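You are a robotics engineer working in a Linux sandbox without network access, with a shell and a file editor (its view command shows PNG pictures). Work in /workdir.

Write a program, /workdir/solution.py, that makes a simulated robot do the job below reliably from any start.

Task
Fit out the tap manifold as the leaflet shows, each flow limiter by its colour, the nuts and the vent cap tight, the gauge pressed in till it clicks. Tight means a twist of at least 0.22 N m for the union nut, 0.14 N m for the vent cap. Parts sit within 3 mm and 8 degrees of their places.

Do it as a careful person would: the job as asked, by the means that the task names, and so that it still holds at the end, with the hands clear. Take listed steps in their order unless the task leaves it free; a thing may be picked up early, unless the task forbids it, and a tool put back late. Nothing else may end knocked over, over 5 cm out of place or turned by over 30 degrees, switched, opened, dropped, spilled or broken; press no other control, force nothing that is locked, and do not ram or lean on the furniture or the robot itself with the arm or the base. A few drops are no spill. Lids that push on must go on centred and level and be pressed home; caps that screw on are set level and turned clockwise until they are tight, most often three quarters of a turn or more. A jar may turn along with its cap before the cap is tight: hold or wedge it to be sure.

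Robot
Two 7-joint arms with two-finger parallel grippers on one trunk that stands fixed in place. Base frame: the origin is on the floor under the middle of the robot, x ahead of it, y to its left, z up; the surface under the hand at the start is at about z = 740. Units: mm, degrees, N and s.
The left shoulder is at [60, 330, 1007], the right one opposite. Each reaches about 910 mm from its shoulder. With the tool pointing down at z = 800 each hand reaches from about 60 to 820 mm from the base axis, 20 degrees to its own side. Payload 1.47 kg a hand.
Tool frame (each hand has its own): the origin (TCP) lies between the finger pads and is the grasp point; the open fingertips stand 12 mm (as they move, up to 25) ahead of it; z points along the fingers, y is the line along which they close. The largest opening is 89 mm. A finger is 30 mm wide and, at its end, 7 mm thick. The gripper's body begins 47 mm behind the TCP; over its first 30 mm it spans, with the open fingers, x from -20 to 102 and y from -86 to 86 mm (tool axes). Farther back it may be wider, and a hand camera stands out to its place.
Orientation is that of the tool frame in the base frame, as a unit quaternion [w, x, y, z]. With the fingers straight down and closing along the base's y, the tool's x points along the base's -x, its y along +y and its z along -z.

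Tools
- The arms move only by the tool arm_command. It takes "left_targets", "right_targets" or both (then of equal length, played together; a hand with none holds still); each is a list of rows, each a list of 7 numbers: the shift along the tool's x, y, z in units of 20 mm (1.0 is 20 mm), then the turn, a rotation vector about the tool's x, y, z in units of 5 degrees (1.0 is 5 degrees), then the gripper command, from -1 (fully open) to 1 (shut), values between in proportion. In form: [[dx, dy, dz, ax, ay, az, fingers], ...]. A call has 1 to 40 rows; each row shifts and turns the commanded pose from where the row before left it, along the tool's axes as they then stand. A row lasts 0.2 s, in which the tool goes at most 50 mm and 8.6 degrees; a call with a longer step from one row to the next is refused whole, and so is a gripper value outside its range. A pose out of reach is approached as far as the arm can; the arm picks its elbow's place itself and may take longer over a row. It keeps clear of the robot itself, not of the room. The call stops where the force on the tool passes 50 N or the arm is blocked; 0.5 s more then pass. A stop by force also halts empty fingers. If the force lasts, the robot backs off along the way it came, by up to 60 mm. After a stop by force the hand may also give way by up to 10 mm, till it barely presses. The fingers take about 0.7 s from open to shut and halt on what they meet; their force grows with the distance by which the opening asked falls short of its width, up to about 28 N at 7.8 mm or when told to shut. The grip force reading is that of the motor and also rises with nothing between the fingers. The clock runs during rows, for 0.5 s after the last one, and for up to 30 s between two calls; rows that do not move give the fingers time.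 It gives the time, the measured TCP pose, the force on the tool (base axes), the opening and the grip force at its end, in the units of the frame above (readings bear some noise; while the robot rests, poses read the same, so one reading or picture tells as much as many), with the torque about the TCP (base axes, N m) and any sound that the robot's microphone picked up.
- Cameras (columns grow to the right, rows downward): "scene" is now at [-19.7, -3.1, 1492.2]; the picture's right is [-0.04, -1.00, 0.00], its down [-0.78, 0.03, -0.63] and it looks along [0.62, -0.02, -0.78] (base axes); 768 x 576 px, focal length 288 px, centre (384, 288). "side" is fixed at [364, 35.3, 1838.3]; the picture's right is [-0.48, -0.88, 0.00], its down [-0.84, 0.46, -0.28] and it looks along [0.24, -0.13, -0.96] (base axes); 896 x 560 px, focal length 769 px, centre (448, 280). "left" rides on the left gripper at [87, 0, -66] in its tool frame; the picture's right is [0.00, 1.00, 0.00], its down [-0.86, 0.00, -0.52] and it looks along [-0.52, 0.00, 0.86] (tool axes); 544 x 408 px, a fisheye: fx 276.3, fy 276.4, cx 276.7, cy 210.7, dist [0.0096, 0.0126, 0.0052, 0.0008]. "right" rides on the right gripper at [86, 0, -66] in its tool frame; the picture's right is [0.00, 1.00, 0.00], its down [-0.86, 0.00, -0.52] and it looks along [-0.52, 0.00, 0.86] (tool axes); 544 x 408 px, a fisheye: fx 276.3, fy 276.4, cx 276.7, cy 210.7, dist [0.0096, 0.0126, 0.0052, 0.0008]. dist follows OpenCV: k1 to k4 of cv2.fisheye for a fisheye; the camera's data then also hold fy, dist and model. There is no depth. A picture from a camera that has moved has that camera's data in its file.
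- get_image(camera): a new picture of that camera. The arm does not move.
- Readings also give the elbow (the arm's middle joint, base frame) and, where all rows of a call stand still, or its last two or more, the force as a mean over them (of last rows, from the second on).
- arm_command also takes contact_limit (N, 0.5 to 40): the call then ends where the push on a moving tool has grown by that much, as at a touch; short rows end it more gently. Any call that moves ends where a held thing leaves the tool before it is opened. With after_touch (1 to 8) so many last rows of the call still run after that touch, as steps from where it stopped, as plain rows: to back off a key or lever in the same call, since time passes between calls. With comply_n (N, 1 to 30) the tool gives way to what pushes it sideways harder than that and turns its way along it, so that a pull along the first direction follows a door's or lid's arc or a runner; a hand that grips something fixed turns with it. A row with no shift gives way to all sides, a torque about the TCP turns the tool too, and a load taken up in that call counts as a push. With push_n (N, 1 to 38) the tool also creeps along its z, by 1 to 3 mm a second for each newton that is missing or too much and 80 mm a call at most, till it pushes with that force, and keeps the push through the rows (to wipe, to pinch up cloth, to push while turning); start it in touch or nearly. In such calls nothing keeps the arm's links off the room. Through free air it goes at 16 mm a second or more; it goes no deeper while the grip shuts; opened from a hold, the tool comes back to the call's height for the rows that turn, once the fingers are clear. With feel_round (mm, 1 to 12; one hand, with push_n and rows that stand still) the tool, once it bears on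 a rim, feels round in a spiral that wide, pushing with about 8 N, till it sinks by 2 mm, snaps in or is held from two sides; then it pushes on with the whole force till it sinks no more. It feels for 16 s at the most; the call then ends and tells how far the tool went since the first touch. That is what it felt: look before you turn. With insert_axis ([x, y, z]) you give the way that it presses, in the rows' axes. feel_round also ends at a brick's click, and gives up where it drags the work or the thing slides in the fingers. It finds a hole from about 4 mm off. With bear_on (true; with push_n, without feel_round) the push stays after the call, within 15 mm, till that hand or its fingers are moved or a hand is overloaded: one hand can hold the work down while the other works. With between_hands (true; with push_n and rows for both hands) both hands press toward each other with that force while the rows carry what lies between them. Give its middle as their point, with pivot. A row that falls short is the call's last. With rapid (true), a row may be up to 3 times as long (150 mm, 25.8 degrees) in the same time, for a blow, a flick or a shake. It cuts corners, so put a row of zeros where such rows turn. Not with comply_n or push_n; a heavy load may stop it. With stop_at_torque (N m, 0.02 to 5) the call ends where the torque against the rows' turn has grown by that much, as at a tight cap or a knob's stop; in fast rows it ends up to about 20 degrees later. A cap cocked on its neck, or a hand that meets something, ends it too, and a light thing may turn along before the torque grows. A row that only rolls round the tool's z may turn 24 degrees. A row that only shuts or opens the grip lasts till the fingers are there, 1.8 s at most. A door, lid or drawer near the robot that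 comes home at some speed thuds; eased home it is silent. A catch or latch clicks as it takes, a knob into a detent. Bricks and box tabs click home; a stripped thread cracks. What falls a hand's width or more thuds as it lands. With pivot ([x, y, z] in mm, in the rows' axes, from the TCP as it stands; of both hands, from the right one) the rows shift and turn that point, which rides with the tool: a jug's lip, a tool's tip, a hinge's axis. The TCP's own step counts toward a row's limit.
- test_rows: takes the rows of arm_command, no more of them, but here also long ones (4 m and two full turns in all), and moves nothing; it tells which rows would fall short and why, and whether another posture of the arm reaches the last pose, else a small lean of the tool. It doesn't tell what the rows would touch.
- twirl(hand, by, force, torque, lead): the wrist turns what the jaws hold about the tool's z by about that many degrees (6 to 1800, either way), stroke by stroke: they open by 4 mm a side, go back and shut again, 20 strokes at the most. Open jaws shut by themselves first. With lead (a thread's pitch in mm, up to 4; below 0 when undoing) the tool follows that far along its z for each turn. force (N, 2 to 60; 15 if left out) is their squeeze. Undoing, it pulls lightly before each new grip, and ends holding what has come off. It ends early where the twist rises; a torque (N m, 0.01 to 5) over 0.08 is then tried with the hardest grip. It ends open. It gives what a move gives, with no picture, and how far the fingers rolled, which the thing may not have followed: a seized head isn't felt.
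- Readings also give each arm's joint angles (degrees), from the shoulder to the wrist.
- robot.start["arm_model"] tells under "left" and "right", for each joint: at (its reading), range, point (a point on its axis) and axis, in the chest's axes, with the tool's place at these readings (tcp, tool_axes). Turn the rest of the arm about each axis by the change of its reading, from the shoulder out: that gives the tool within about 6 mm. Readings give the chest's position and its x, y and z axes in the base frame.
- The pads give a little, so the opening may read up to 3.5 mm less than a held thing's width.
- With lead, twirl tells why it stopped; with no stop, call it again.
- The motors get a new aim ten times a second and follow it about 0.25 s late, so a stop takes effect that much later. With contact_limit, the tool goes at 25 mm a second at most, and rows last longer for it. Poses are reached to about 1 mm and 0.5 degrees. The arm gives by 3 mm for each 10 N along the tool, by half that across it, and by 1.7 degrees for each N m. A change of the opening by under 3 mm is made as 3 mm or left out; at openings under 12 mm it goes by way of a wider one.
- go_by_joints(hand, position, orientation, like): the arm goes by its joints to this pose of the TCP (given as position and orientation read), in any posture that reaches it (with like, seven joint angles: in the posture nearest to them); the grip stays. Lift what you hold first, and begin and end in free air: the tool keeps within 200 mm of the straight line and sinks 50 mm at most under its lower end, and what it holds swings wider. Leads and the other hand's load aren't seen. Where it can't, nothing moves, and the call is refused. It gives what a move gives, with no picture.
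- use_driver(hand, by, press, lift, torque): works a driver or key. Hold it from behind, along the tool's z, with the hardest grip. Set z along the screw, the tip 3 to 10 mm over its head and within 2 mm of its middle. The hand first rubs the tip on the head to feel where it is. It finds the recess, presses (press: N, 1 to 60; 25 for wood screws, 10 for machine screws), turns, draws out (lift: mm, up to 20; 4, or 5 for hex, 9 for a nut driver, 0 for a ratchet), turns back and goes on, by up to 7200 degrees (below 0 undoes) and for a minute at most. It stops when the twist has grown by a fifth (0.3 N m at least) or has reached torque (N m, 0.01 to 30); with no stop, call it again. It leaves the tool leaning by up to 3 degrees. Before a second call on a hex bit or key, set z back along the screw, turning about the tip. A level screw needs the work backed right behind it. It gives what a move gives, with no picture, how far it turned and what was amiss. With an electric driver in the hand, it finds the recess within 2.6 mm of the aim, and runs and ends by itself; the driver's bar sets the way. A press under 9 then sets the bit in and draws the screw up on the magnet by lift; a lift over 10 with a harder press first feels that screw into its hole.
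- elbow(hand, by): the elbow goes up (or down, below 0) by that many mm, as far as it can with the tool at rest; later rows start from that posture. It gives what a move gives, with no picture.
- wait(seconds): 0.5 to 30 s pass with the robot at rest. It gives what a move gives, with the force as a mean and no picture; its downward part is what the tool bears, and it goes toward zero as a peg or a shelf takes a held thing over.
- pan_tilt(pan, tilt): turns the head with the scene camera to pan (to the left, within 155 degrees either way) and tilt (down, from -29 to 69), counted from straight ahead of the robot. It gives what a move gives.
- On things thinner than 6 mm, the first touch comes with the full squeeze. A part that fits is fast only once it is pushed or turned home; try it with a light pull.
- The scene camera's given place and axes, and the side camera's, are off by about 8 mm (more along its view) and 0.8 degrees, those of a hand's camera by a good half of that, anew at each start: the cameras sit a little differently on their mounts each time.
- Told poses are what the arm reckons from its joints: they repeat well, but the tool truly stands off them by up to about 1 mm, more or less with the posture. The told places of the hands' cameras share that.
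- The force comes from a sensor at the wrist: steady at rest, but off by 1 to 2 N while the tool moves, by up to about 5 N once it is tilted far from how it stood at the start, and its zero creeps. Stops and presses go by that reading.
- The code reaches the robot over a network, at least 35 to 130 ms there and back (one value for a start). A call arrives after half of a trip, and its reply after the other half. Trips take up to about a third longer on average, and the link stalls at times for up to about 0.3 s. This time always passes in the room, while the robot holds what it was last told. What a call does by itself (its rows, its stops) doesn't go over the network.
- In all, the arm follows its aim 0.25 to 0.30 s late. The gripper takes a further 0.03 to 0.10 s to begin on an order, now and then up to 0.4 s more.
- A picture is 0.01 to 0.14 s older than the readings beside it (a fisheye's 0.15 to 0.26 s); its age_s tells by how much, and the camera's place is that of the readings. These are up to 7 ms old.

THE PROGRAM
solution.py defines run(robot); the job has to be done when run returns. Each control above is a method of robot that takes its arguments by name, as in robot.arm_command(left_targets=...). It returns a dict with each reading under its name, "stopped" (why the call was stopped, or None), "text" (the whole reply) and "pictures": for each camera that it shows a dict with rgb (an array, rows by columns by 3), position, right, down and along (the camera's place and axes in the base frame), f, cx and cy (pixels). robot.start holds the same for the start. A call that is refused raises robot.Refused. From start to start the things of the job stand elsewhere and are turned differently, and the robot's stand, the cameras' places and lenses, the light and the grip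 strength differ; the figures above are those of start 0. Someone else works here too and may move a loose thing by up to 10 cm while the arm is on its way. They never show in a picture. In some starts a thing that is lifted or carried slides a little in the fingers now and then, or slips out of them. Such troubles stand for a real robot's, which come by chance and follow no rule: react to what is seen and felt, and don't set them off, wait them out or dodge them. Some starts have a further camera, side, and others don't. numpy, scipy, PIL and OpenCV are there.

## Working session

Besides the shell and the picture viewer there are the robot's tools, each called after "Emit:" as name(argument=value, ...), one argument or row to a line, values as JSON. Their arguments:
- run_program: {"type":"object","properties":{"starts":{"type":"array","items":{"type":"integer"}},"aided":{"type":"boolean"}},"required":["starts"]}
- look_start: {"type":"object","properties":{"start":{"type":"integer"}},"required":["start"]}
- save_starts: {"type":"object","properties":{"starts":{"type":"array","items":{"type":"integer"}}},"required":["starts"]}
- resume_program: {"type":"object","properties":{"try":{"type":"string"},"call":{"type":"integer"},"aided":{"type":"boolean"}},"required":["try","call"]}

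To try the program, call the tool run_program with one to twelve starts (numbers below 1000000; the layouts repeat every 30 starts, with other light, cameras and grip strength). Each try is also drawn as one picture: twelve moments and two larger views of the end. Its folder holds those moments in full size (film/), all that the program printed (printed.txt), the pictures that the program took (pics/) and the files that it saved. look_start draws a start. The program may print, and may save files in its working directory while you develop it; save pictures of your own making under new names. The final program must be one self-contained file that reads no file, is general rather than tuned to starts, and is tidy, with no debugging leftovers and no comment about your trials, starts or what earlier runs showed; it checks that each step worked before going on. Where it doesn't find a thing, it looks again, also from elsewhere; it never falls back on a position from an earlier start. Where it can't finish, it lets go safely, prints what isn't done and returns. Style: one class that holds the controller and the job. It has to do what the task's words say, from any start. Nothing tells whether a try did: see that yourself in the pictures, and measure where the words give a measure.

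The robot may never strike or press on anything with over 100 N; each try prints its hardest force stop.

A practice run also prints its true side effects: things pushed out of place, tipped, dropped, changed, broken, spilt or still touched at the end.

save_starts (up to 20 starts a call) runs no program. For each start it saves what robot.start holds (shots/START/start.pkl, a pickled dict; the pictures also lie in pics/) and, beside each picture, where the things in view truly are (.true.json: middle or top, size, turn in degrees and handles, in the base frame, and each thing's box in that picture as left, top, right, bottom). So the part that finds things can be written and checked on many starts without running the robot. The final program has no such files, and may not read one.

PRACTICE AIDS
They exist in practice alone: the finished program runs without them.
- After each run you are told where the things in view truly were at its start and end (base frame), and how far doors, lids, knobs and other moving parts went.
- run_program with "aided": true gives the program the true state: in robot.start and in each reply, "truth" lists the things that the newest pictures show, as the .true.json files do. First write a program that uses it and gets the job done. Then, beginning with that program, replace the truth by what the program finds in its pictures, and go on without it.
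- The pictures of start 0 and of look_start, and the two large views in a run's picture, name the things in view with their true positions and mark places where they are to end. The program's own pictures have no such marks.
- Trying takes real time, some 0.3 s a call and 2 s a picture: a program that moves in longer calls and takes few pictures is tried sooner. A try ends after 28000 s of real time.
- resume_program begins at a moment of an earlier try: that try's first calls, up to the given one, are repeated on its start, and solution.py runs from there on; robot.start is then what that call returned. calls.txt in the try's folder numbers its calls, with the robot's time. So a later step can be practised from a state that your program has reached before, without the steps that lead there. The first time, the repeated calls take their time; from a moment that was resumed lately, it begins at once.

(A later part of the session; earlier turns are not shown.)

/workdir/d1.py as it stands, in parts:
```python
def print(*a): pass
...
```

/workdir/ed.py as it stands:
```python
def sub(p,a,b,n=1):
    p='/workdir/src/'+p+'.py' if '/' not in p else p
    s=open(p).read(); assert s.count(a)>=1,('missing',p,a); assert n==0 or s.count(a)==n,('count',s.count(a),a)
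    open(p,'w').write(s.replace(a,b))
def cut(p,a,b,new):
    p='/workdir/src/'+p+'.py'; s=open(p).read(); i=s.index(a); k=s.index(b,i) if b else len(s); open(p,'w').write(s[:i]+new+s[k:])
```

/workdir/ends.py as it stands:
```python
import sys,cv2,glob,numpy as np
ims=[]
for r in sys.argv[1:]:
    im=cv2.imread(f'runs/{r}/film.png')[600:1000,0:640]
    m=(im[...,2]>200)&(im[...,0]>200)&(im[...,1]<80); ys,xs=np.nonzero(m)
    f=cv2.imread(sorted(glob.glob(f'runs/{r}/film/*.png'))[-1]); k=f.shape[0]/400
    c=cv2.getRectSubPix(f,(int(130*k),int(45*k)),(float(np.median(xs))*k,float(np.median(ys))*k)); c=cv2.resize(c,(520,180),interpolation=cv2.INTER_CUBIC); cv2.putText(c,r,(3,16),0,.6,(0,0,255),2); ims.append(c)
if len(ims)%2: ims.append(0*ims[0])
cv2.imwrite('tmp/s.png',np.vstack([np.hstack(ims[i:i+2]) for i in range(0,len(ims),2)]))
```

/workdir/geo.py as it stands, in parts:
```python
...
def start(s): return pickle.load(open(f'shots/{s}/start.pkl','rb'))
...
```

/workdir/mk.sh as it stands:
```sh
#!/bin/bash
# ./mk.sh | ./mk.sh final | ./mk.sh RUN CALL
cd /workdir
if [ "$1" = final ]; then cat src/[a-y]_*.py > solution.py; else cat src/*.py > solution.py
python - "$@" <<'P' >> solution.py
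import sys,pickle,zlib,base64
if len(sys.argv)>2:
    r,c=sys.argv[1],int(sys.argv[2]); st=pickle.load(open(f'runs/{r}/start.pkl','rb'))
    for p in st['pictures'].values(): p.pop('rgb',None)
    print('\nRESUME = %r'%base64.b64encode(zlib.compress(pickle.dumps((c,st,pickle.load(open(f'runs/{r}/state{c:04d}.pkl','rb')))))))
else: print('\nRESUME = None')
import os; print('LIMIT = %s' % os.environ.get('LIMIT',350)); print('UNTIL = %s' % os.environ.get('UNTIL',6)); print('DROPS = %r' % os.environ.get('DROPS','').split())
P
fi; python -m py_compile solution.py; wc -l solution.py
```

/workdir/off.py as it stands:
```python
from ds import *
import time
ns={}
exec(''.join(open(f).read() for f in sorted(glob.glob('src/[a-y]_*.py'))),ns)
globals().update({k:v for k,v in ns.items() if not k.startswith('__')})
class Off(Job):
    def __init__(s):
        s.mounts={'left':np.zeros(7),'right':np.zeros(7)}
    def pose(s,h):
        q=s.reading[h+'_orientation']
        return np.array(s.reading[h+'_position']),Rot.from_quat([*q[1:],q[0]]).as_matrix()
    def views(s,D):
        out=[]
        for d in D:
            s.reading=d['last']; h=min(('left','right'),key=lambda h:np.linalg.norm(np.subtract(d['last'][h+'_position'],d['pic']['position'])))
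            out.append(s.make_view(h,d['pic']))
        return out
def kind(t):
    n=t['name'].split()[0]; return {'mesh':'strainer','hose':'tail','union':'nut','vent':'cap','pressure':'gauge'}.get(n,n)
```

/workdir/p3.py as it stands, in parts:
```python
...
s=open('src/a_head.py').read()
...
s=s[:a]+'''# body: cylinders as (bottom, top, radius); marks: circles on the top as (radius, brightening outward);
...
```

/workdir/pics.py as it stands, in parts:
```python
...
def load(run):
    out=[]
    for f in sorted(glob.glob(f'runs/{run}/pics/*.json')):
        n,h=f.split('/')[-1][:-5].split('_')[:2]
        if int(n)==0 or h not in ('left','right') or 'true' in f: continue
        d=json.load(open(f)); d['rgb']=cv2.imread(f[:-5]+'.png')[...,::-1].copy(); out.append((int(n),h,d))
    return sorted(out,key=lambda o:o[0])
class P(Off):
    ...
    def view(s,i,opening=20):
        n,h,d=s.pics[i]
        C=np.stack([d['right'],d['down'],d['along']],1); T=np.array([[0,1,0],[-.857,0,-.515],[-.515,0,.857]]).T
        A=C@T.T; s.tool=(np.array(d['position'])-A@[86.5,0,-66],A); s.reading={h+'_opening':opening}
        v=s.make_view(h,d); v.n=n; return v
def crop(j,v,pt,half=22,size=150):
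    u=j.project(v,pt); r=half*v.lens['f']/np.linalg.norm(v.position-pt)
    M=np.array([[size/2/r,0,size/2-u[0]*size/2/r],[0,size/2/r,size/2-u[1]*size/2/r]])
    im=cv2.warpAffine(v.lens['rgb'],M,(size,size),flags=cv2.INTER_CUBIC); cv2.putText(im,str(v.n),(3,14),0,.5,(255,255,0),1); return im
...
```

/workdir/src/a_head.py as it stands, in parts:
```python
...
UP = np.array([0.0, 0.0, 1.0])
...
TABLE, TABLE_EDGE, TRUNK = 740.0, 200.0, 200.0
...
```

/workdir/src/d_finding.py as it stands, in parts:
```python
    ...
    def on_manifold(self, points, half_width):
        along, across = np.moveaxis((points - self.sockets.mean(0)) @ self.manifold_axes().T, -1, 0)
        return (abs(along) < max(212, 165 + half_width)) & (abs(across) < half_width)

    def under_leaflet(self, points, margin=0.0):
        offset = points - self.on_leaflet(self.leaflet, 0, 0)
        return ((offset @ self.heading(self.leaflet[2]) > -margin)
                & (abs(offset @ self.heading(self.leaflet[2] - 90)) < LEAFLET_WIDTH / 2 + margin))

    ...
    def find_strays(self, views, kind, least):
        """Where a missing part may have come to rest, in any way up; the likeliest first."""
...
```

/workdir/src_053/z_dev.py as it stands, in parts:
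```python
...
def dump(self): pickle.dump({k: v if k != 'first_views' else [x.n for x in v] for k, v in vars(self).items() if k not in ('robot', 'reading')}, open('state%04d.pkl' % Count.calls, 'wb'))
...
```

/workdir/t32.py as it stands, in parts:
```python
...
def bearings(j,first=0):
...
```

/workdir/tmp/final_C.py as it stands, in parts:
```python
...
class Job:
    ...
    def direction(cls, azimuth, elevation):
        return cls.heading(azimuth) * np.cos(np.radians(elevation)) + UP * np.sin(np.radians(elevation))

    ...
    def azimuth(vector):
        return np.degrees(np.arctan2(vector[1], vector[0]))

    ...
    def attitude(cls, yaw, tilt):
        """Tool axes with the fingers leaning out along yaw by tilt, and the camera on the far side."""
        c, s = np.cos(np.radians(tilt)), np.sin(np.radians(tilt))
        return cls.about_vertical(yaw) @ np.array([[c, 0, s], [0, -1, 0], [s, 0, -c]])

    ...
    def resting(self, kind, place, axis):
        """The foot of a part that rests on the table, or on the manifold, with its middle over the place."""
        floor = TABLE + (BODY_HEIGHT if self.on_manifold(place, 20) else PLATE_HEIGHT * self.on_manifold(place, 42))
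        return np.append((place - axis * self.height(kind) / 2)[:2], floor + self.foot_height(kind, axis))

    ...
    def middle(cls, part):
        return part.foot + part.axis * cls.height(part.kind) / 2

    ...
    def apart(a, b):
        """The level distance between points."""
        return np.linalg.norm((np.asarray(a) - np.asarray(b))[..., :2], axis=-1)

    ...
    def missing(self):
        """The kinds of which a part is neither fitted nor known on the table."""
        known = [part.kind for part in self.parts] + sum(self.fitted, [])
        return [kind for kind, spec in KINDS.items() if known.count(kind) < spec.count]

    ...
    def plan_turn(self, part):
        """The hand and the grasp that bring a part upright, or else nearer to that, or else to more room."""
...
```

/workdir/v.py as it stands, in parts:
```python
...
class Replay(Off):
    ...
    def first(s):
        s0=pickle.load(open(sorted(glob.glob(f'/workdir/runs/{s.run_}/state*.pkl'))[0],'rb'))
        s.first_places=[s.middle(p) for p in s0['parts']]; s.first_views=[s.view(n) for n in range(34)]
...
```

```bash
cd /workdir && python - <<'P'
from ed import sub
sub('a_head',"TABLE, TABLE_EDGE, TRUNK = 740.0, 200.0, 200.0","TABLE, TRUNK = 740.0, 200.0")
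sub('d_finding',"""        other = filled[1] & ~tape & ~self.on_manifold(points, 52) & ~self.under_leaflet(points, 10)
        other &= points[..., 0] > TABLE_EDGE + 30
""","""        past_edge = np.logical_or.accumulate(ndimage.maximum_filter1d(filled[0].mean(1), 11) < 0.5)[:, None]
        other = filled[1] & past_edge & ~tape & ~self.on_manifold(points, 52) & ~self.under_leaflet(points, 10)
""")
sub('d_finding',"""        A long yellow stripe is the flat tape that marks off the next work place.\"\"\"""","""        The drop before the table's near edge is left out, and so is the yellow tape to the next work place.\"\"\"""")
P
cat > t33.py <<'P'
from t32 import *
import pickle,shutil
for run in ('054_start101','054_start102','054_start99'):
    j=P(run); bearings(j); S=j.scenery; m=(S[:,1]>-540); print(run,len(S),'min x',S[m,0].min(),S[:,0].min())
run='055_start105'; j=P(run); V=bearings(j)
shutil.copy('shots/105/start.pkl',f'runs/{run}/start.pkl')
for v in V: v.hue=None; v.layer=None
pickle.dump((V,[j.middle(p) for p in j.parts]),open('tmp/first.pkl','wb'))
taps=[['strainer',c,'tail','nut'] for c in ('green','orange','blue','green')]; taps[0].pop()
st=dict(aim=None,mounts=j.mounts,own_sockets=j.own_sockets,sockets=j.sockets,leaflet=j.leaflet,colours=('green','orange','blue','green'),fitted=[[]]+taps+[[]],
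  parts=[p for p in j.parts if p.kind in ('gauge','cap')],scenery=j.scenery,first_places=[j.middle(p) for p in j.parts],parked={'left','right'},surveys=3,held=None,placed=None,letdowns=[],misses=[],unrest=0)
pickle.dump(st,open(f'runs/{run}/state1063.pkl','wb'))
vars(j).update(st); j.first_views=V; j.robot=SimpleNamespace(start=pickle.load(open('shots/105/start.pkl','rb'))); j.random=np.random.default_rng(0)
n=len(j.pics)
for k in range(4):
    W=[j.view(i) for i in range(n-24*(k+1),n-24*k)]; t=time.time()
    print([(j.middle(p).round().tolist(),round(j.azimuth(p.axis)),round(float(p.score),2)) for p in filter(j.wanted,j.find_strays(W,'nut',0.05))][:4],time.time()-t)
for az in range(0,360,30):
    p=SimpleNamespace(kind='nut',axis=j.direction(az,0)); p.foot=j.resting('nut',np.array([208,189,0.]),p.axis)
    h,g=j.plan_turn(p); print(az,h,g and (g.tilt,g.position,round(g.cost,1),g.slack,round(j.azimuth(-np.cross(UP,-g.attitude[:,1])))))
P
python t33.py
```

```text
054_start101 13436 min x 594.0 274.0
054_start102 15630 min x 594.0 274.0
054_start99 14687 min x 542.0 222.0
[([209.0, 190.0, 756.0], 60, 0.69), ([207.0, 189.0, 752.0], 0, 0.62), ([230.0, 357.0, 756.0], 60, 0.05)] 2.9897384643554688
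[([209.0, 190.0, 752.0], 0, 0.66), ([208.0, 190.0, 752.0], 0, 0.66), ([623.0, 368.0, 756.0], 90, 0.18), ([644.0, 370.0, 752.0], 0, 0.17)] 2.539120674133301
[([209.0, 190.0, 756.0], 60, 0.43), ([208.0, 188.0, 752.0], 0, 0.37), ([359.0, 368.0, 756.0], 90, 0.08), ([503.0, 370.0, 756.0], 90, 0.05)] 2.505187749862671
[([210.0, 190.0, 756.0], -120, 0.67), ([207.0, 188.0, 752.0], 0, 0.64)] 2.740173816680908
0 left (np.float64(64.0), array([219.65, 189.  , 770.65]), np.float64(1.7), 0, 0)
30 right (np.float64(64.0), array([218.09, 194.82, 770.65]), np.float64(1.7), 0, 30)
60 right (np.float64(64.0), array([213.82, 199.09, 770.65]), np.float64(1.7), 0, 60)
90 right (np.float64(64.0), array([208.  , 200.65, 770.65]), np.float64(1.7), 0, 90)
120 right (-4, array([216.43, 193.87, 773.33]), np.float64(0.0), np.float64(2.8522478601189505e-08), 30)
150 right (-4, array([212.87, 197.43, 773.33]), np.float64(0.0), np.float64(1.6467438967993075e-08), 60)
180 right (-4, array([208.  , 198.74, 773.33]), np.float64(0.0), np.float64(2.842170943040401e-14), 90)
210 right (-4, array([216.43, 193.87, 772.31]), np.float64(0.0), np.float64(7.934882038132997), 30)
240 right (-4, array([212.87, 197.43, 772.31]), np.float64(0.0), np.float64(7.934882038132969), 60)
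270 left (np.float64(64.0), array([208.  , 177.35, 770.65]), np.float64(1.7), 0, -90)
300 left (np.float64(64.0), array([213.82, 178.91, 770.65]), np.float64(1.7), 0, -60)
330 left (np.float64(64.0), array([218.09, 183.18, 770.65]), np.float64(1.7), 0, -30)
```

```bash
cd /workdir && UNTIL=6 LIMIT=450 ./mk.sh 055_start105 1063
```

```text
1800 solution.py
```

Emit:
resume_program(
  try="055_start105",
  call=1063,
  aided=true,
)

```text
start 105: the program ran to its end; ended at 2126 s after 381 calls; force stops 0; side effects: none; picture: runs/057_start105/film.png
truly, at the start (base frame, mm): mesh strainer middle [558.0, 212.0, 750.0], turned 108.0 degrees; green flow limiter middle [425.0, -104.0, 748.0], turned 76.0 degrees; hose tail middle [595.0, 96.0, 760.0], turned -98.0 degrees; mesh strainer middle [595.0, 284.0, 750.0], turned -143.0 degrees; orange flow limiter middle [464.0, -293.0, 748.0], turned -176.0 degrees; hose tail middle [492.0, 102.0, 760.0], turned -177.0 degrees; mesh strainer middle [606.0, 185.0, 750.0], turned 141.0 degrees; blue flow limiter middle [563.0, -144.0, 748.0], turned -111.0 degrees; hose tail middle [426.0, -16.0, 760.0], turned 56.0 degrees; mesh strainer middle [588.0, 13.0, 750.0], turned -83.0 degrees; green flow limiter middle [659.0, -231.0, 748.0], turned -81.0 degrees; hose tail middle [485.0, 297.0, 760.0], turned 89.0 degrees; union nut middle [577.0, -80.0, 752.0], turned -80.0 degrees; union nut middle [513.0, -66.0, 752.0], turned 79.0 degrees; union nut middle [580.0, -259.0, 752.0], turned -178.0 degrees; union nut middle [655.0, -314.0, 752.0], turned -131.0 degrees
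truly, at the end (base frame, mm): mesh strainer middle [685.0, 43.0, 801.0], turned 93.0 degrees; green flow limiter middle [686.0, 110.0, 819.0], turned -111.0 degrees; hose tail middle [685.0, -23.0, 838.0], turned -111.0 degrees; mesh strainer middle [686.0, 109.0, 801.0], turned -163.0 degrees; orange flow limiter middle [686.0, 43.0, 819.0], turned -161.0 degrees; hose tail middle [685.0, 43.0, 838.0], turned 170.0 degrees; mesh strainer middle [687.0, -23.0, 801.0], turned 128.0 degrees; blue flow limiter middle [686.0, -23.0, 819.0], turned -103.0 degrees; hose tail middle [686.0, -89.0, 838.0], turned 31.0 degrees; mesh strainer middle [686.0, -89.0, 801.0], turned -90.0 degrees; green flow limiter middle [686.0, -89.0, 819.0], turned -70.0 degrees; hose tail middle [685.0, 110.0, 838.0], turned 76.0 degrees; union nut middle [686.0, 43.0, 821.0], turned -118.0 degrees; union nut middle [686.0, 109.0, 821.0], turned 59.0 degrees; union nut middle [686.0, -23.0, 821.0], turned -166.0 degrees; union nut middle [686.0, -89.0, 821.0], turned -134.0 degrees
The manifold is fitted out.
```

```bash
cd /workdir && awk 'length>120' src/[a-y]_*.py; ./mk.sh final; cp solution.py tmp/final_D.py; rm -rf src_057; cp -r src src_057; diff tmp/final_C.py tmp/final_D.py
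```

```text
1637 solution.py
16c16
< AREA = ((250, 960), (-560, 580))
---
> AREA = ((170, 960), (-700, 580))
517c517
<         A long yellow stripe is the flat tape that marks off the next work place."""
---
>         The drop before the table's near edge is left out, and so is the yellow tape to the next work place."""
525c525,526
<         other = filled[1] & ~tape & ~self.on_manifold(points, 52) & ~self.under_leaflet(points, 10)
---
>         past_edge = np.logical_or.accumulate(ndimage.maximum_filter1d(filled[0].mean(1), 11) < 0.5)[:, None]
>         other = filled[1] & past_edge & ~tape & ~self.on_manifold(points, 52) & ~self.under_leaflet(points, 10)
```

Emit:
run_program(
  starts=[111,112,113,114,115,116,117,118],
  aided=false,
)

```text
start 111: the program ran to its end; ended at 1439 s after 928 calls; force stops 0; side effects: none; picture: runs/058_start111/film.png
truly, at the start (base frame, mm): mesh strainer middle [589.0, 343.0, 750.0], turned -153.0 degrees; green flow limiter middle [530.0, -142.0, 748.0], turned 21.0 degrees; hose tail middle [643.0, 217.0, 760.0], turned -171.0 degrees; mesh strainer middle [543.0, 300.0, 750.0], turned -107.0 degrees; orange flow limiter middle [684.0, -400.0, 748.0], turned -14.0 degrees; hose tail middle [485.0, 45.0, 760.0], turned 80.0 degrees; mesh strainer middle [797.0, 95.0, 750.0], turned 20.0 degrees; blue flow limiter middle [625.0, -216.0, 748.0], turned -174.0 degrees; hose tail middle [604.0, 58.0, 760.0], turned -63.0 degrees; mesh strainer middle [485.0, -10.0, 750.0], turned 30.0 degrees; green flow limiter middle [599.0, -395.0, 748.0], turned 76.0 degrees; hose tail middle [537.0, -187.0, 760.0], turned -108.0 degrees; union nut middle [597.0, -45.0, 752.0], turned 172.0 degrees;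 union nut middle [589.0, -154.0, 752.0], turned -27.0 degrees; union nut middle [605.0, -294.0, 752.0], turned -83.0 degrees; union nut middle [520.0, -401.0, 752.0], turned 89.0 degrees
truly, at the end (base frame, mm): mesh strainer middle [736.0, 59.0, 801.0], turned -159.0 degrees; green flow limiter middle [735.0, 59.0, 819.0], turned 56.0 degrees; hose tail middle [735.0, 60.0, 838.0], turned 177.0 degrees; mesh strainer middle [736.0, -7.0, 801.0], turned -126.0 degrees; orange flow limiter middle [736.0, -7.0, 819.0], turned 16.0 degrees; hose tail middle [736.0, -73.0, 838.0], turned 59.0 degrees; mesh strainer middle [736.0, -72.0, 801.0], turned -7.0 degrees; blue flow limiter middle [736.0, -73.0, 819.0], turned -3.0 degrees; hose tail middle [736.0, -6.0, 838.0], turned -76.0 degrees; mesh strainer middle [736.0, -139.0, 801.0], turned 19.0 degrees; green flow limiter middle [736.0, -139.0, 819.0], turned 102.0 degrees; hose tail middle [736.0, -139.0, 838.0], turned -109.0 degrees; union nut middle [736.0, 59.0, 821.0], turned -177.0 degrees; union nut middle [736.0, -7.0, 821.0], turned -20.0 degrees; union nut middle [736.0, -73.0, 821.0], turned -75.0 degrees; union nut middle [736.0, -139.0, 821.0], turned 119.0 degrees
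The manifold is fitted out.

start 112: the program ran to its end; ended at 1339 s after 829 calls; force stops 0; side effects: none; picture: runs/058_start112/film.png
truly, at the start (base frame, mm): mesh strainer middle [565.0, 284.0, 750.0], turned 102.0 degrees; green flow limiter middle [538.0, -26.0, 748.0], turned -59.0 degrees; hose tail middle [554.0, 130.0, 760.0], turned -158.0 degrees; mesh strainer middle [464.0, -55.0, 750.0], turned -78.0 degrees; orange flow limiter middle [460.0, -284.0, 748.0], turned 8.0 degrees; hose tail middle [474.0, -7.0, 760.0], turned -124.0 degrees; mesh strainer middle [539.0, 248.0, 750.0], turned -177.0 degrees; blue flow limiter middle [485.0, -198.0, 748.0], turned -116.0 degrees; hose tail middle [435.0, -238.0, 760.0], turned -30.0 degrees; mesh strainer middle [596.0, 84.0, 750.0], turned -63.0 degrees; green flow limiter middle [507.0, -367.0, 748.0], turned 134.0 degrees; hose tail middle [484.0, -97.0, 760.0], turned 6.0 degrees; union nut middle [557.0, -115.0, 752.0], turned 168.0 degrees; union nut middle [573.0, -221.0, 752.0], turned -25.0 degrees; union nut middle [573.0, -282.0, 752.0], turned -91.0 degrees; union nut middle [722.0, -451.0, 752.0], turned -129.0 degrees
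truly, at the end (base frame, mm): mesh strainer middle [686.0, 10.0, 801.0], turned 72.0 degrees; green flow limiter middle [685.0, 9.0, 819.0], turned -49.0 degrees; hose tail middle [685.0, 9.0, 838.0], turned -174.0 degrees; mesh strainer middle [686.0, -189.0, 801.0], turned -90.0 degrees; orange flow limiter middle [686.0, -57.0, 819.0], turned 33.0 degrees; hose tail middle [686.0, -57.0, 838.0], turned -115.0 degrees; mesh strainer middle [686.0, -57.0, 801.0], turned 162.0 degrees; blue flow limiter middle [686.0, -123.0, 819.0], turned -116.0 degrees; hose tail middle [686.0, -189.0, 838.0], turned -31.0 degrees; mesh strainer middle [686.0, -123.0, 801.0], turned -87.0 degrees; green flow limiter middle [686.0, -189.0, 819.0], turned 152.0 degrees; hose tail middle [685.0, -123.0, 838.0], turned -6.0 degrees; union nut middle [686.0, 9.0, 821.0], turned 179.0 degrees; union nut middle [686.0, -57.0, 821.0], turned -24.0 degrees; union nut middle [686.0, -123.0, 821.0], turned -90.0 degrees; union nut middle [686.0, -189.0, 821.0], turned -112.0 degrees
The manifold is fitted out.

start 113: the program ran to its end; ended at 1616 s after 1080 calls; force stops 0; side effects: none; picture: runs/058_start113/film.png
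truly, at the start (base frame, mm): mesh strainer middle [467.0, -122.0, 750.0], turned -175.0 degrees; green flow limiter middle [408.0, -131.0, 748.0], turned 52.0 degrees; hose tail middle [598.0, 58.0, 760.0], turned -3.0 degrees; mesh strainer middle [608.0, -38.0, 750.0], turned -33.0 degrees; orange flow limiter middle [651.0, -454.0, 748.0], turned 146.0 degrees; hose tail middle [424.0, 92.0, 760.0], turned -20.0 degrees; mesh strainer middle [406.0, 287.0, 750.0], turned -105.0 degrees; blue flow limiter middle [455.0, -203.0, 748.0], turned -83.0 degrees; hose tail middle [554.0, 324.0, 760.0], turned -11.0 degrees; mesh strainer middle [546.0, -73.0, 750.0], turned 119.0 degrees; green flow limiter middle [396.0, -238.0, 748.0], turned 5.0 degrees; hose tail middle [415.0, 183.0, 760.0], turned 23.0 degrees; union nut middle [552.0, -134.0, 752.0], turned 61.0 degrees; union nut middle [575.0, -249.0, 752.0], turned -96.0 degrees; union nut middle [592.0, -330.0, 752.0], turned -7.0 degrees; union nut middle [746.0, -383.0, 752.0], turned 53.0 degrees
truly, at the end (base frame, mm): mesh strainer middle [686.0, -139.0, 801.0], turned 172.0 degrees; green flow limiter middle [685.0, 59.0, 819.0], turned 81.0 degrees; hose tail middle [685.0, -139.0, 838.0], turned -21.0 degrees; mesh strainer middle [686.0, -7.0, 801.0], turned -54.0 degrees; orange flow limiter middle [686.0, -7.0, 819.0], turned -175.0 degrees; hose tail middle [686.0, -73.0, 838.0], turned -52.0 degrees; mesh strainer middle [686.0, 60.0, 801.0], turned -133.0 degrees; blue flow limiter middle [686.0, -73.0, 819.0], turned -79.0 degrees; hose tail middle [686.0, 60.0, 838.0], turned -34.0 degrees; mesh strainer middle [686.0, -72.0, 801.0], turned 129.0 degrees; green flow limiter middle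 [686.0, -139.0, 819.0], turned 6.0 degrees; hose tail middle [686.0, -7.0, 838.0], turned -8.0 degrees; union nut middle [686.0, -7.0, 821.0], turned 38.0 degrees; union nut middle [686.0, -73.0, 821.0], turned -93.0 degrees; union nut middle [686.0, 59.0, 821.0], turned -27.0 degrees; union nut middle [686.0, -139.0, 821.0], turned 63.0 degrees
Setback: the strainer is not as it was
Setback: the nut slipped in the fingers
The manifold is fitted out.

start 114: the program ran to its end; ended at 1519 s after 947 calls; force stops 0; side effects: none; picture: runs/058_start114/film.png
truly, at the start (base frame, mm): mesh strainer middle [486.0, 263.0, 750.0], turned -109.0 degrees; green flow limiter middle [580.0, -207.0, 748.0], turned 138.0 degrees; hose tail middle [768.0, -13.0, 760.0], turned 55.0 degrees; mesh strainer middle [496.0, -37.0, 750.0], turned -170.0 degrees; orange flow limiter middle [486.0, -319.0, 748.0], turned 165.0 degrees; hose tail middle [622.0, 133.0, 760.0], turned 28.0 degrees; mesh strainer middle [774.0, 190.0, 750.0], turned -142.0 degrees; blue flow limiter middle [497.0, -85.0, 748.0], turned 131.0 degrees; hose tail middle [566.0, 124.0, 760.0], turned 71.0 degrees; mesh strainer middle [492.0, 134.0, 750.0], turned -60.0 degrees; green flow limiter middle [424.0, -150.0, 748.0], turned -78.0 degrees; hose tail middle [753.0, -99.0, 760.0], turned -179.0 degrees; union nut middle [557.0, 35.0, 752.0], turned 125.0 degrees; union nut middle [558.0, -133.0, 752.0], turned -97.0 degrees; union nut middle [588.0, -256.0, 752.0], turned -82.0 degrees; union nut middle [631.0, -318.0, 752.0], turned 65.0 degrees
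truly, at the end (base frame, mm): mesh strainer middle [686.0, 109.0, 801.0], turned -125.0 degrees; green flow limiter middle [686.0, -89.0, 819.0], turned 164.0 degrees; hose tail middle [685.0, -23.0, 838.0], turned 58.0 degrees; mesh strainer middle [686.0, -89.0, 801.0], turned 164.0 degrees; hose tail middle [685.0, 109.0, 838.0], turned 29.0 degrees; mesh strainer middle [686.0, 43.0, 801.0], turned -163.0 degrees; blue flow limiter middle [685.0, -23.0, 819.0], turned 127.0 degrees; hose tail middle [685.0, 43.0, 838.0], turned 80.0 degrees; mesh strainer middle [686.0, -23.0, 801.0], turned -88.0 degrees; green flow limiter middle [686.0, 109.0, 819.0], turned -46.0 degrees; hose tail middle [686.0, -89.0, 838.0], turned -169.0 degrees; union nut middle [686.0, 109.0, 821.0], turned 126.0 degrees; union nut middle [686.0, 43.0, 821.0], turned -98.0 degrees; union nut middle [686.0, -23.0, 821.0], turned -76.0 degrees; union nut middle [686.0, -89.0, 821.0], turned 82.0 degrees; pressure gauge middle [686.0, 175.0, 813.0], turned 46.0 degrees
Setback: the tail is not as it was
The manifold is fitted out.

start 115: the program ran to its end; ended at 1348 s after 820 calls; force stops 0; side effects: none; picture: runs/058_start115/film.png
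truly, at the start (base frame, mm): mesh strainer middle [488.0, 94.0, 750.0], turned -67.0 degrees; green flow limiter middle [559.0, -119.0, 748.0], turned 163.0 degrees; hose tail middle [596.0, 121.0, 760.0], turned 25.0 degrees; mesh strainer middle [543.0, 108.0, 750.0], turned -163.0 degrees; orange flow limiter middle [519.0, -276.0, 748.0], turned 156.0 degrees; hose tail middle [429.0, 61.0, 760.0], turned -142.0 degrees; mesh strainer middle [462.0, 200.0, 750.0], turned -54.0 degrees; blue flow limiter middle [559.0, -180.0, 748.0], turned -57.0 degrees; hose tail middle [769.0, -40.0, 760.0], turned 106.0 degrees; mesh strainer middle [569.0, 57.0, 750.0], turned 35.0 degrees; green flow limiter middle [546.0, -312.0, 748.0], turned -10.0 degrees; hose tail middle [522.0, 289.0, 760.0], turned 111.0 degrees; union nut middle [531.0, -55.0, 752.0], turned -25.0 degrees; union nut middle [510.0, -159.0, 752.0], turned -177.0 degrees; union nut middle [671.0, -279.0, 752.0], turned -7.0 degrees; union nut middle [596.0, -352.0, 752.0], turned -122.0 degrees
truly, at the end (base frame, mm): mesh strainer middle [686.0, -23.0, 801.0], turned -86.0 degrees; green flow limiter middle [686.0, 109.0, 819.0], turned -173.0 degrees; hose tail middle [685.0, 43.0, 838.0], turned 15.0 degrees; mesh strainer middle [686.0, 43.0, 801.0], turned 177.0 degrees; orange flow limiter middle [686.0, 43.0, 819.0], turned 172.0 degrees; hose tail middle [687.0, -23.0, 838.0], turned -165.0 degrees; mesh strainer middle [686.0, 109.0, 801.0], turned -42.0 degrees; blue flow limiter middle [686.0, -23.0, 819.0], turned -49.0 degrees; hose tail middle [685.0, -89.0, 838.0], turned 104.0 degrees; mesh strainer middle [686.0, -89.0, 801.0], turned 19.0 degrees; green flow limiter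 middle [686.0, -88.0, 819.0], turned 21.0 degrees; hose tail middle [685.0, 110.0, 838.0], turned 98.0 degrees; union nut middle [686.0, 109.0, 821.0], turned -17.0 degrees; union nut middle [686.0, 43.0, 821.0], turned 176.0 degrees; union nut middle [686.0, -23.0, 821.0], turned 3.0 degrees; union nut middle [686.0, -89.0, 821.0], turned -106.0 degrees
The manifold is fitted out.

start 116: the program ran to its end; ended at 1627 s after 1092 calls; force stops 0; side effects: none; picture: runs/058_start116/film.png
truly, at the start (base frame, mm): mesh strainer middle [615.0, 136.0, 750.0], turned 74.0 degrees; green flow limiter middle [530.0, -158.0, 748.0], turned -49.0 degrees; hose tail middle [578.0, 7.0, 760.0], turned -174.0 degrees; mesh strainer middle [446.0, 169.0, 750.0], turned -156.0 degrees; orange flow limiter middle [407.0, -238.0, 748.0], turned 55.0 degrees; hose tail middle [463.0, -90.0, 760.0], turned -166.0 degrees; mesh strainer middle [852.0, 63.0, 750.0], turned -169.0 degrees; blue flow limiter middle [555.0, -229.0, 748.0], turned -48.0 degrees; hose tail middle [463.0, -14.0, 760.0], turned 60.0 degrees; mesh strainer middle [579.0, 267.0, 750.0], turned 44.0 degrees; green flow limiter middle [566.0, -363.0, 748.0], turned 48.0 degrees; hose tail middle [514.0, -53.0, 760.0], turned 21.0 degrees; union nut middle [600.0, -101.0, 752.0], turned -73.0 degrees; union nut middle [614.0, -207.0, 752.0], turned -88.0 degrees; union nut middle [496.0, -239.0, 752.0], turned 74.0 degrees; union nut middle [715.0, -464.0, 752.0], turned 180.0 degrees
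truly, at the end (base frame, mm): green flow limiter middle [686.0, 9.0, 819.0], turned -30.0 degrees; hose tail middle [686.0, 9.0, 838.0], turned 179.0 degrees; mesh strainer middle [686.0, -56.0, 801.0], turned -165.0 degrees; orange flow limiter middle [686.0, -57.0, 819.0], turned 85.0 degrees; hose tail middle [686.0, -189.0, 838.0], turned 176.0 degrees; blue flow limiter middle [686.0, -123.0, 819.0], turned -39.0 degrees; hose tail middle [686.0, -56.0, 838.0], turned 68.0 degrees; mesh strainer middle [686.0, 9.0, 801.0], turned 18.0 degrees; green flow limiter middle [686.0, -189.0, 819.0], turned 64.0 degrees; hose tail middle [686.0, -123.0, 838.0], turned 8.0 degrees; union nut middle [686.0, 9.0, 821.0], turned -72.0 degrees; union nut middle [686.0, -57.0, 821.0], turned -87.0 degrees; union nut middle [686.0, -123.0, 821.0], turned 80.0 degrees; union nut middle [686.0, -189.0, 821.0], turned -166.0 degrees; pressure gauge middle [686.0, 75.0, 813.0], turned -118.0 degrees; vent cap middle [686.0, -255.0, 807.0], turned -4.0 degrees
Setback: the nut slipped in the fingers
Setback: the cap slipped in the fingers
Setback: the fingers did not get hold of the cap
The manifold is fitted out.

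start 117: the program ran to its end; ended at 1440 s after 937 calls; force stops 0; side effects: none; picture: runs/058_start117/film.png
truly, at the start (base frame, mm): mesh strainer middle [501.0, 221.0, 750.0], turned -144.0 degrees; green flow limiter middle [576.0, 29.0, 748.0], turned -41.0 degrees; hose tail middle [762.0, 265.0, 760.0], turned -23.0 degrees; mesh strainer middle [504.0, 378.0, 750.0], turned 164.0 degrees; orange flow limiter middle [667.0, -309.0, 748.0], turned -106.0 degrees; hose tail middle [606.0, 177.0, 760.0], turned 23.0 degrees; mesh strainer middle [351.0, 280.0, 750.0], turned -28.0 degrees; blue flow limiter middle [513.0, -55.0, 748.0], turned 92.0 degrees; hose tail middle [439.0, 57.0, 760.0], turned 90.0 degrees; mesh strainer middle [523.0, 6.0, 750.0], turned 13.0 degrees; green flow limiter middle [512.0, -186.0, 748.0], turned -140.0 degrees; hose tail middle [785.0, -47.0, 760.0], turned -149.0 degrees; union nut middle [575.0, 122.0, 752.0], turned 43.0 degrees; union nut middle [461.0, 3.0, 752.0], turned -54.0 degrees; union nut middle [684.0, -213.0, 752.0], turned -2.0 degrees; union nut middle [597.0, -171.0, 752.0], turned 152.0 degrees
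truly, at the end (base frame, mm): mesh strainer middle [686.0, 27.0, 801.0], turned -162.0 degrees; green flow limiter middle [686.0, 159.0, 819.0], turned -26.0 degrees; hose tail middle [687.0, 159.0, 838.0], turned -30.0 degrees; mesh strainer middle [686.0, 159.0, 801.0], turned 125.0 degrees; orange flow limiter middle [686.0, 93.0, 819.0], turned -49.0 degrees; hose tail middle [685.0, 93.0, 838.0], turned 15.0 degrees; mesh strainer middle [686.0, 93.0, 801.0], turned -54.0 degrees; blue flow limiter middle [686.0, 27.0, 819.0], turned 107.0 degrees; hose tail middle [686.0, 27.0, 838.0], turned 99.0 degrees; mesh strainer middle [686.0, -39.0, 801.0], turned 14.0 degrees; green flow limiter middle [686.0, -39.0, 819.0], turned -120.0 degrees; hose tail middle [686.0, -39.0, 838.0], turned -141.0 degrees; union nut middle [686.0, 159.0, 821.0], turned 46.0 degrees; union nut middle [686.0, 93.0, 821.0], turned -43.0 degrees; union nut middle [686.0, -39.0, 821.0], turned 10.0 degrees; union nut middle [686.0, 27.0, 821.0], turned 155.0 degrees
Setback: the nut slipped in the fingers
The manifold is fitted out.

start 118: the program ran to its end; ended at 1363 s after 875 calls; force stops 0; side effects: none; picture: runs/058_start118/film.png
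truly, at the start (base frame, mm): mesh strainer middle [548.0, 320.0, 750.0], turned -153.0 degrees; green flow limiter middle [460.0, -53.0, 748.0], turned 111.0 degrees; hose tail middle [636.0, 111.0, 760.0], turned 68.0 degrees; mesh strainer middle [649.0, -20.0, 750.0], turned -151.0 degrees; orange flow limiter middle [610.0, -289.0, 748.0], turned 0.0 degrees; hose tail middle [547.0, 251.0, 760.0], turned -94.0 degrees; mesh strainer middle [606.0, 219.0, 750.0], turned -147.0 degrees; blue flow limiter middle [605.0, -211.0, 748.0], turned -79.0 degrees; hose tail middle [697.0, 368.0, 760.0], turned -81.0 degrees; mesh strainer middle [658.0, 236.0, 750.0], turned -158.0 degrees; green flow limiter middle [634.0, -323.0, 748.0], turned -110.0 degrees; hose tail middle [589.0, -156.0, 760.0], turned 151.0 degrees; union nut middle [625.0, -96.0, 752.0], turned 143.0 degrees; union nut middle [517.0, -56.0, 752.0], turned -130.0 degrees; union nut middle [653.0, -236.0, 752.0], turned -96.0 degrees; union nut middle [609.0, -384.0, 752.0], turned -152.0 degrees
truly, at the end (base frame, mm): mesh strainer middle [736.0, 109.0, 801.0], turned -162.0 degrees; green flow limiter middle [736.0, 109.0, 819.0], turned 136.0 degrees; hose tail middle [736.0, -23.0, 838.0], turned 56.0 degrees; mesh strainer middle [736.0, -89.0, 801.0], turned -159.0 degrees; orange flow limiter middle [736.0, 43.0, 819.0], turned 22.0 degrees; hose tail middle [735.0, 43.0, 838.0], turned -106.0 degrees; mesh strainer middle [736.0, -23.0, 801.0], turned -162.0 degrees; blue flow limiter middle [736.0, -23.0, 819.0], turned -68.0 degrees; hose tail middle [736.0, 109.0, 838.0], turned -127.0 degrees; mesh strainer middle [736.0, 43.0, 801.0], turned -165.0 degrees; green flow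 limiter middle [736.0, -89.0, 819.0], turned -80.0 degrees; hose tail middle [736.0, -90.0, 838.0], turned 151.0 degrees; union nut middle [736.0, 43.0, 821.0], turned 146.0 degrees; union nut middle [736.0, 109.0, 821.0], turned -118.0 degrees; union nut middle [736.0, -23.0, 821.0], turned -94.0 degrees; union nut middle [736.0, -89.0, 821.0], turned -150.0 degrees
The manifold is fitted out.
```

```bash
cd /workdir; python ends.py 058_start{111,112,113,114,115,116,117,118} 055_start{104,106,107,109,110} && cp tmp/s.png tmp/e.png; cat > t34.py <<'P'
from pics import *
rows=[]
for a in sys.argv[1:]:
    run,x,*ys=a.split(','); j=P(run)
    for y in ys:
        pt=np.array([float(x),float(y),815.]); near=[i for i,(n,h,d) in enumerate(j.pics) if i>34 and j.apart(d['position'],pt)<55 and 930<d['position'][2]<1000]
        ims=[crop(j,j.view(i),pt,size=110) for i in near[:11]]; ims+=[0*ims[0]]*(11-len(ims)); rows.append(np.hstack(ims))
cv2.imwrite('tmp/s.png',np.vstack(rows)[...,::-1])
P
python t34.py 058_start114,686,43 058_start116,686,-123,-189 055_start103,686,27,-39 055_start108,686,143
cat > t35.py <<'P'
from t32 import *
j=P('058_start111'); bearings(j); print(j.missing(),[(p.kind,p.foot[:2].round().tolist(),round(float(p.score),2)) for p in j.parts[-3:]+j.rest_[:4]]); print([(n,h,d['position']) for n,h,d in j.pics[34:40]])
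P
python t35.py; grep -c "search" runs/036_start81/log.txt runs/025_start21/log.txt; grep "stock" runs/036_start81/log.txt | cut -c1-120
```

```text
[] [('nut', [604.0, -295.0], 0.74), ('strainer', [589.0, 344.0], 0.66), ('strainer', [544.0, 299.0], 0.66), ('orange', [614.0, 573.0], 0.58), ('strainer', [708.0, 5.0], 0.5), ('strainer', [710.0, 72.0], 0.48), ('strainer', [709.0, -127.0], 0.47)]
[(134, 'right', [854.9, -215.0, 1100.7]), (140, 'left', [798.5, 94.9, 953.7]), (145, 'left', [846.1, 99.9, 875.6]), (151, 'left', [735.9, -74.1, 949.4]), (164, 'left', [739.6, -70.2, 947.9]), (171, 'left', [587.7, 343.3, 895.0])]
runs/036_start81/log.txt:0
runs/025_start21/log.txt:12
#108 stock 7572 missing () ora[ 685.1 -399.8]0.89 blu[ 626.2 -215.7]0.89 gre[ 532.2 -142.2]0.88 str[798.1  96.3]0.86 gre
```

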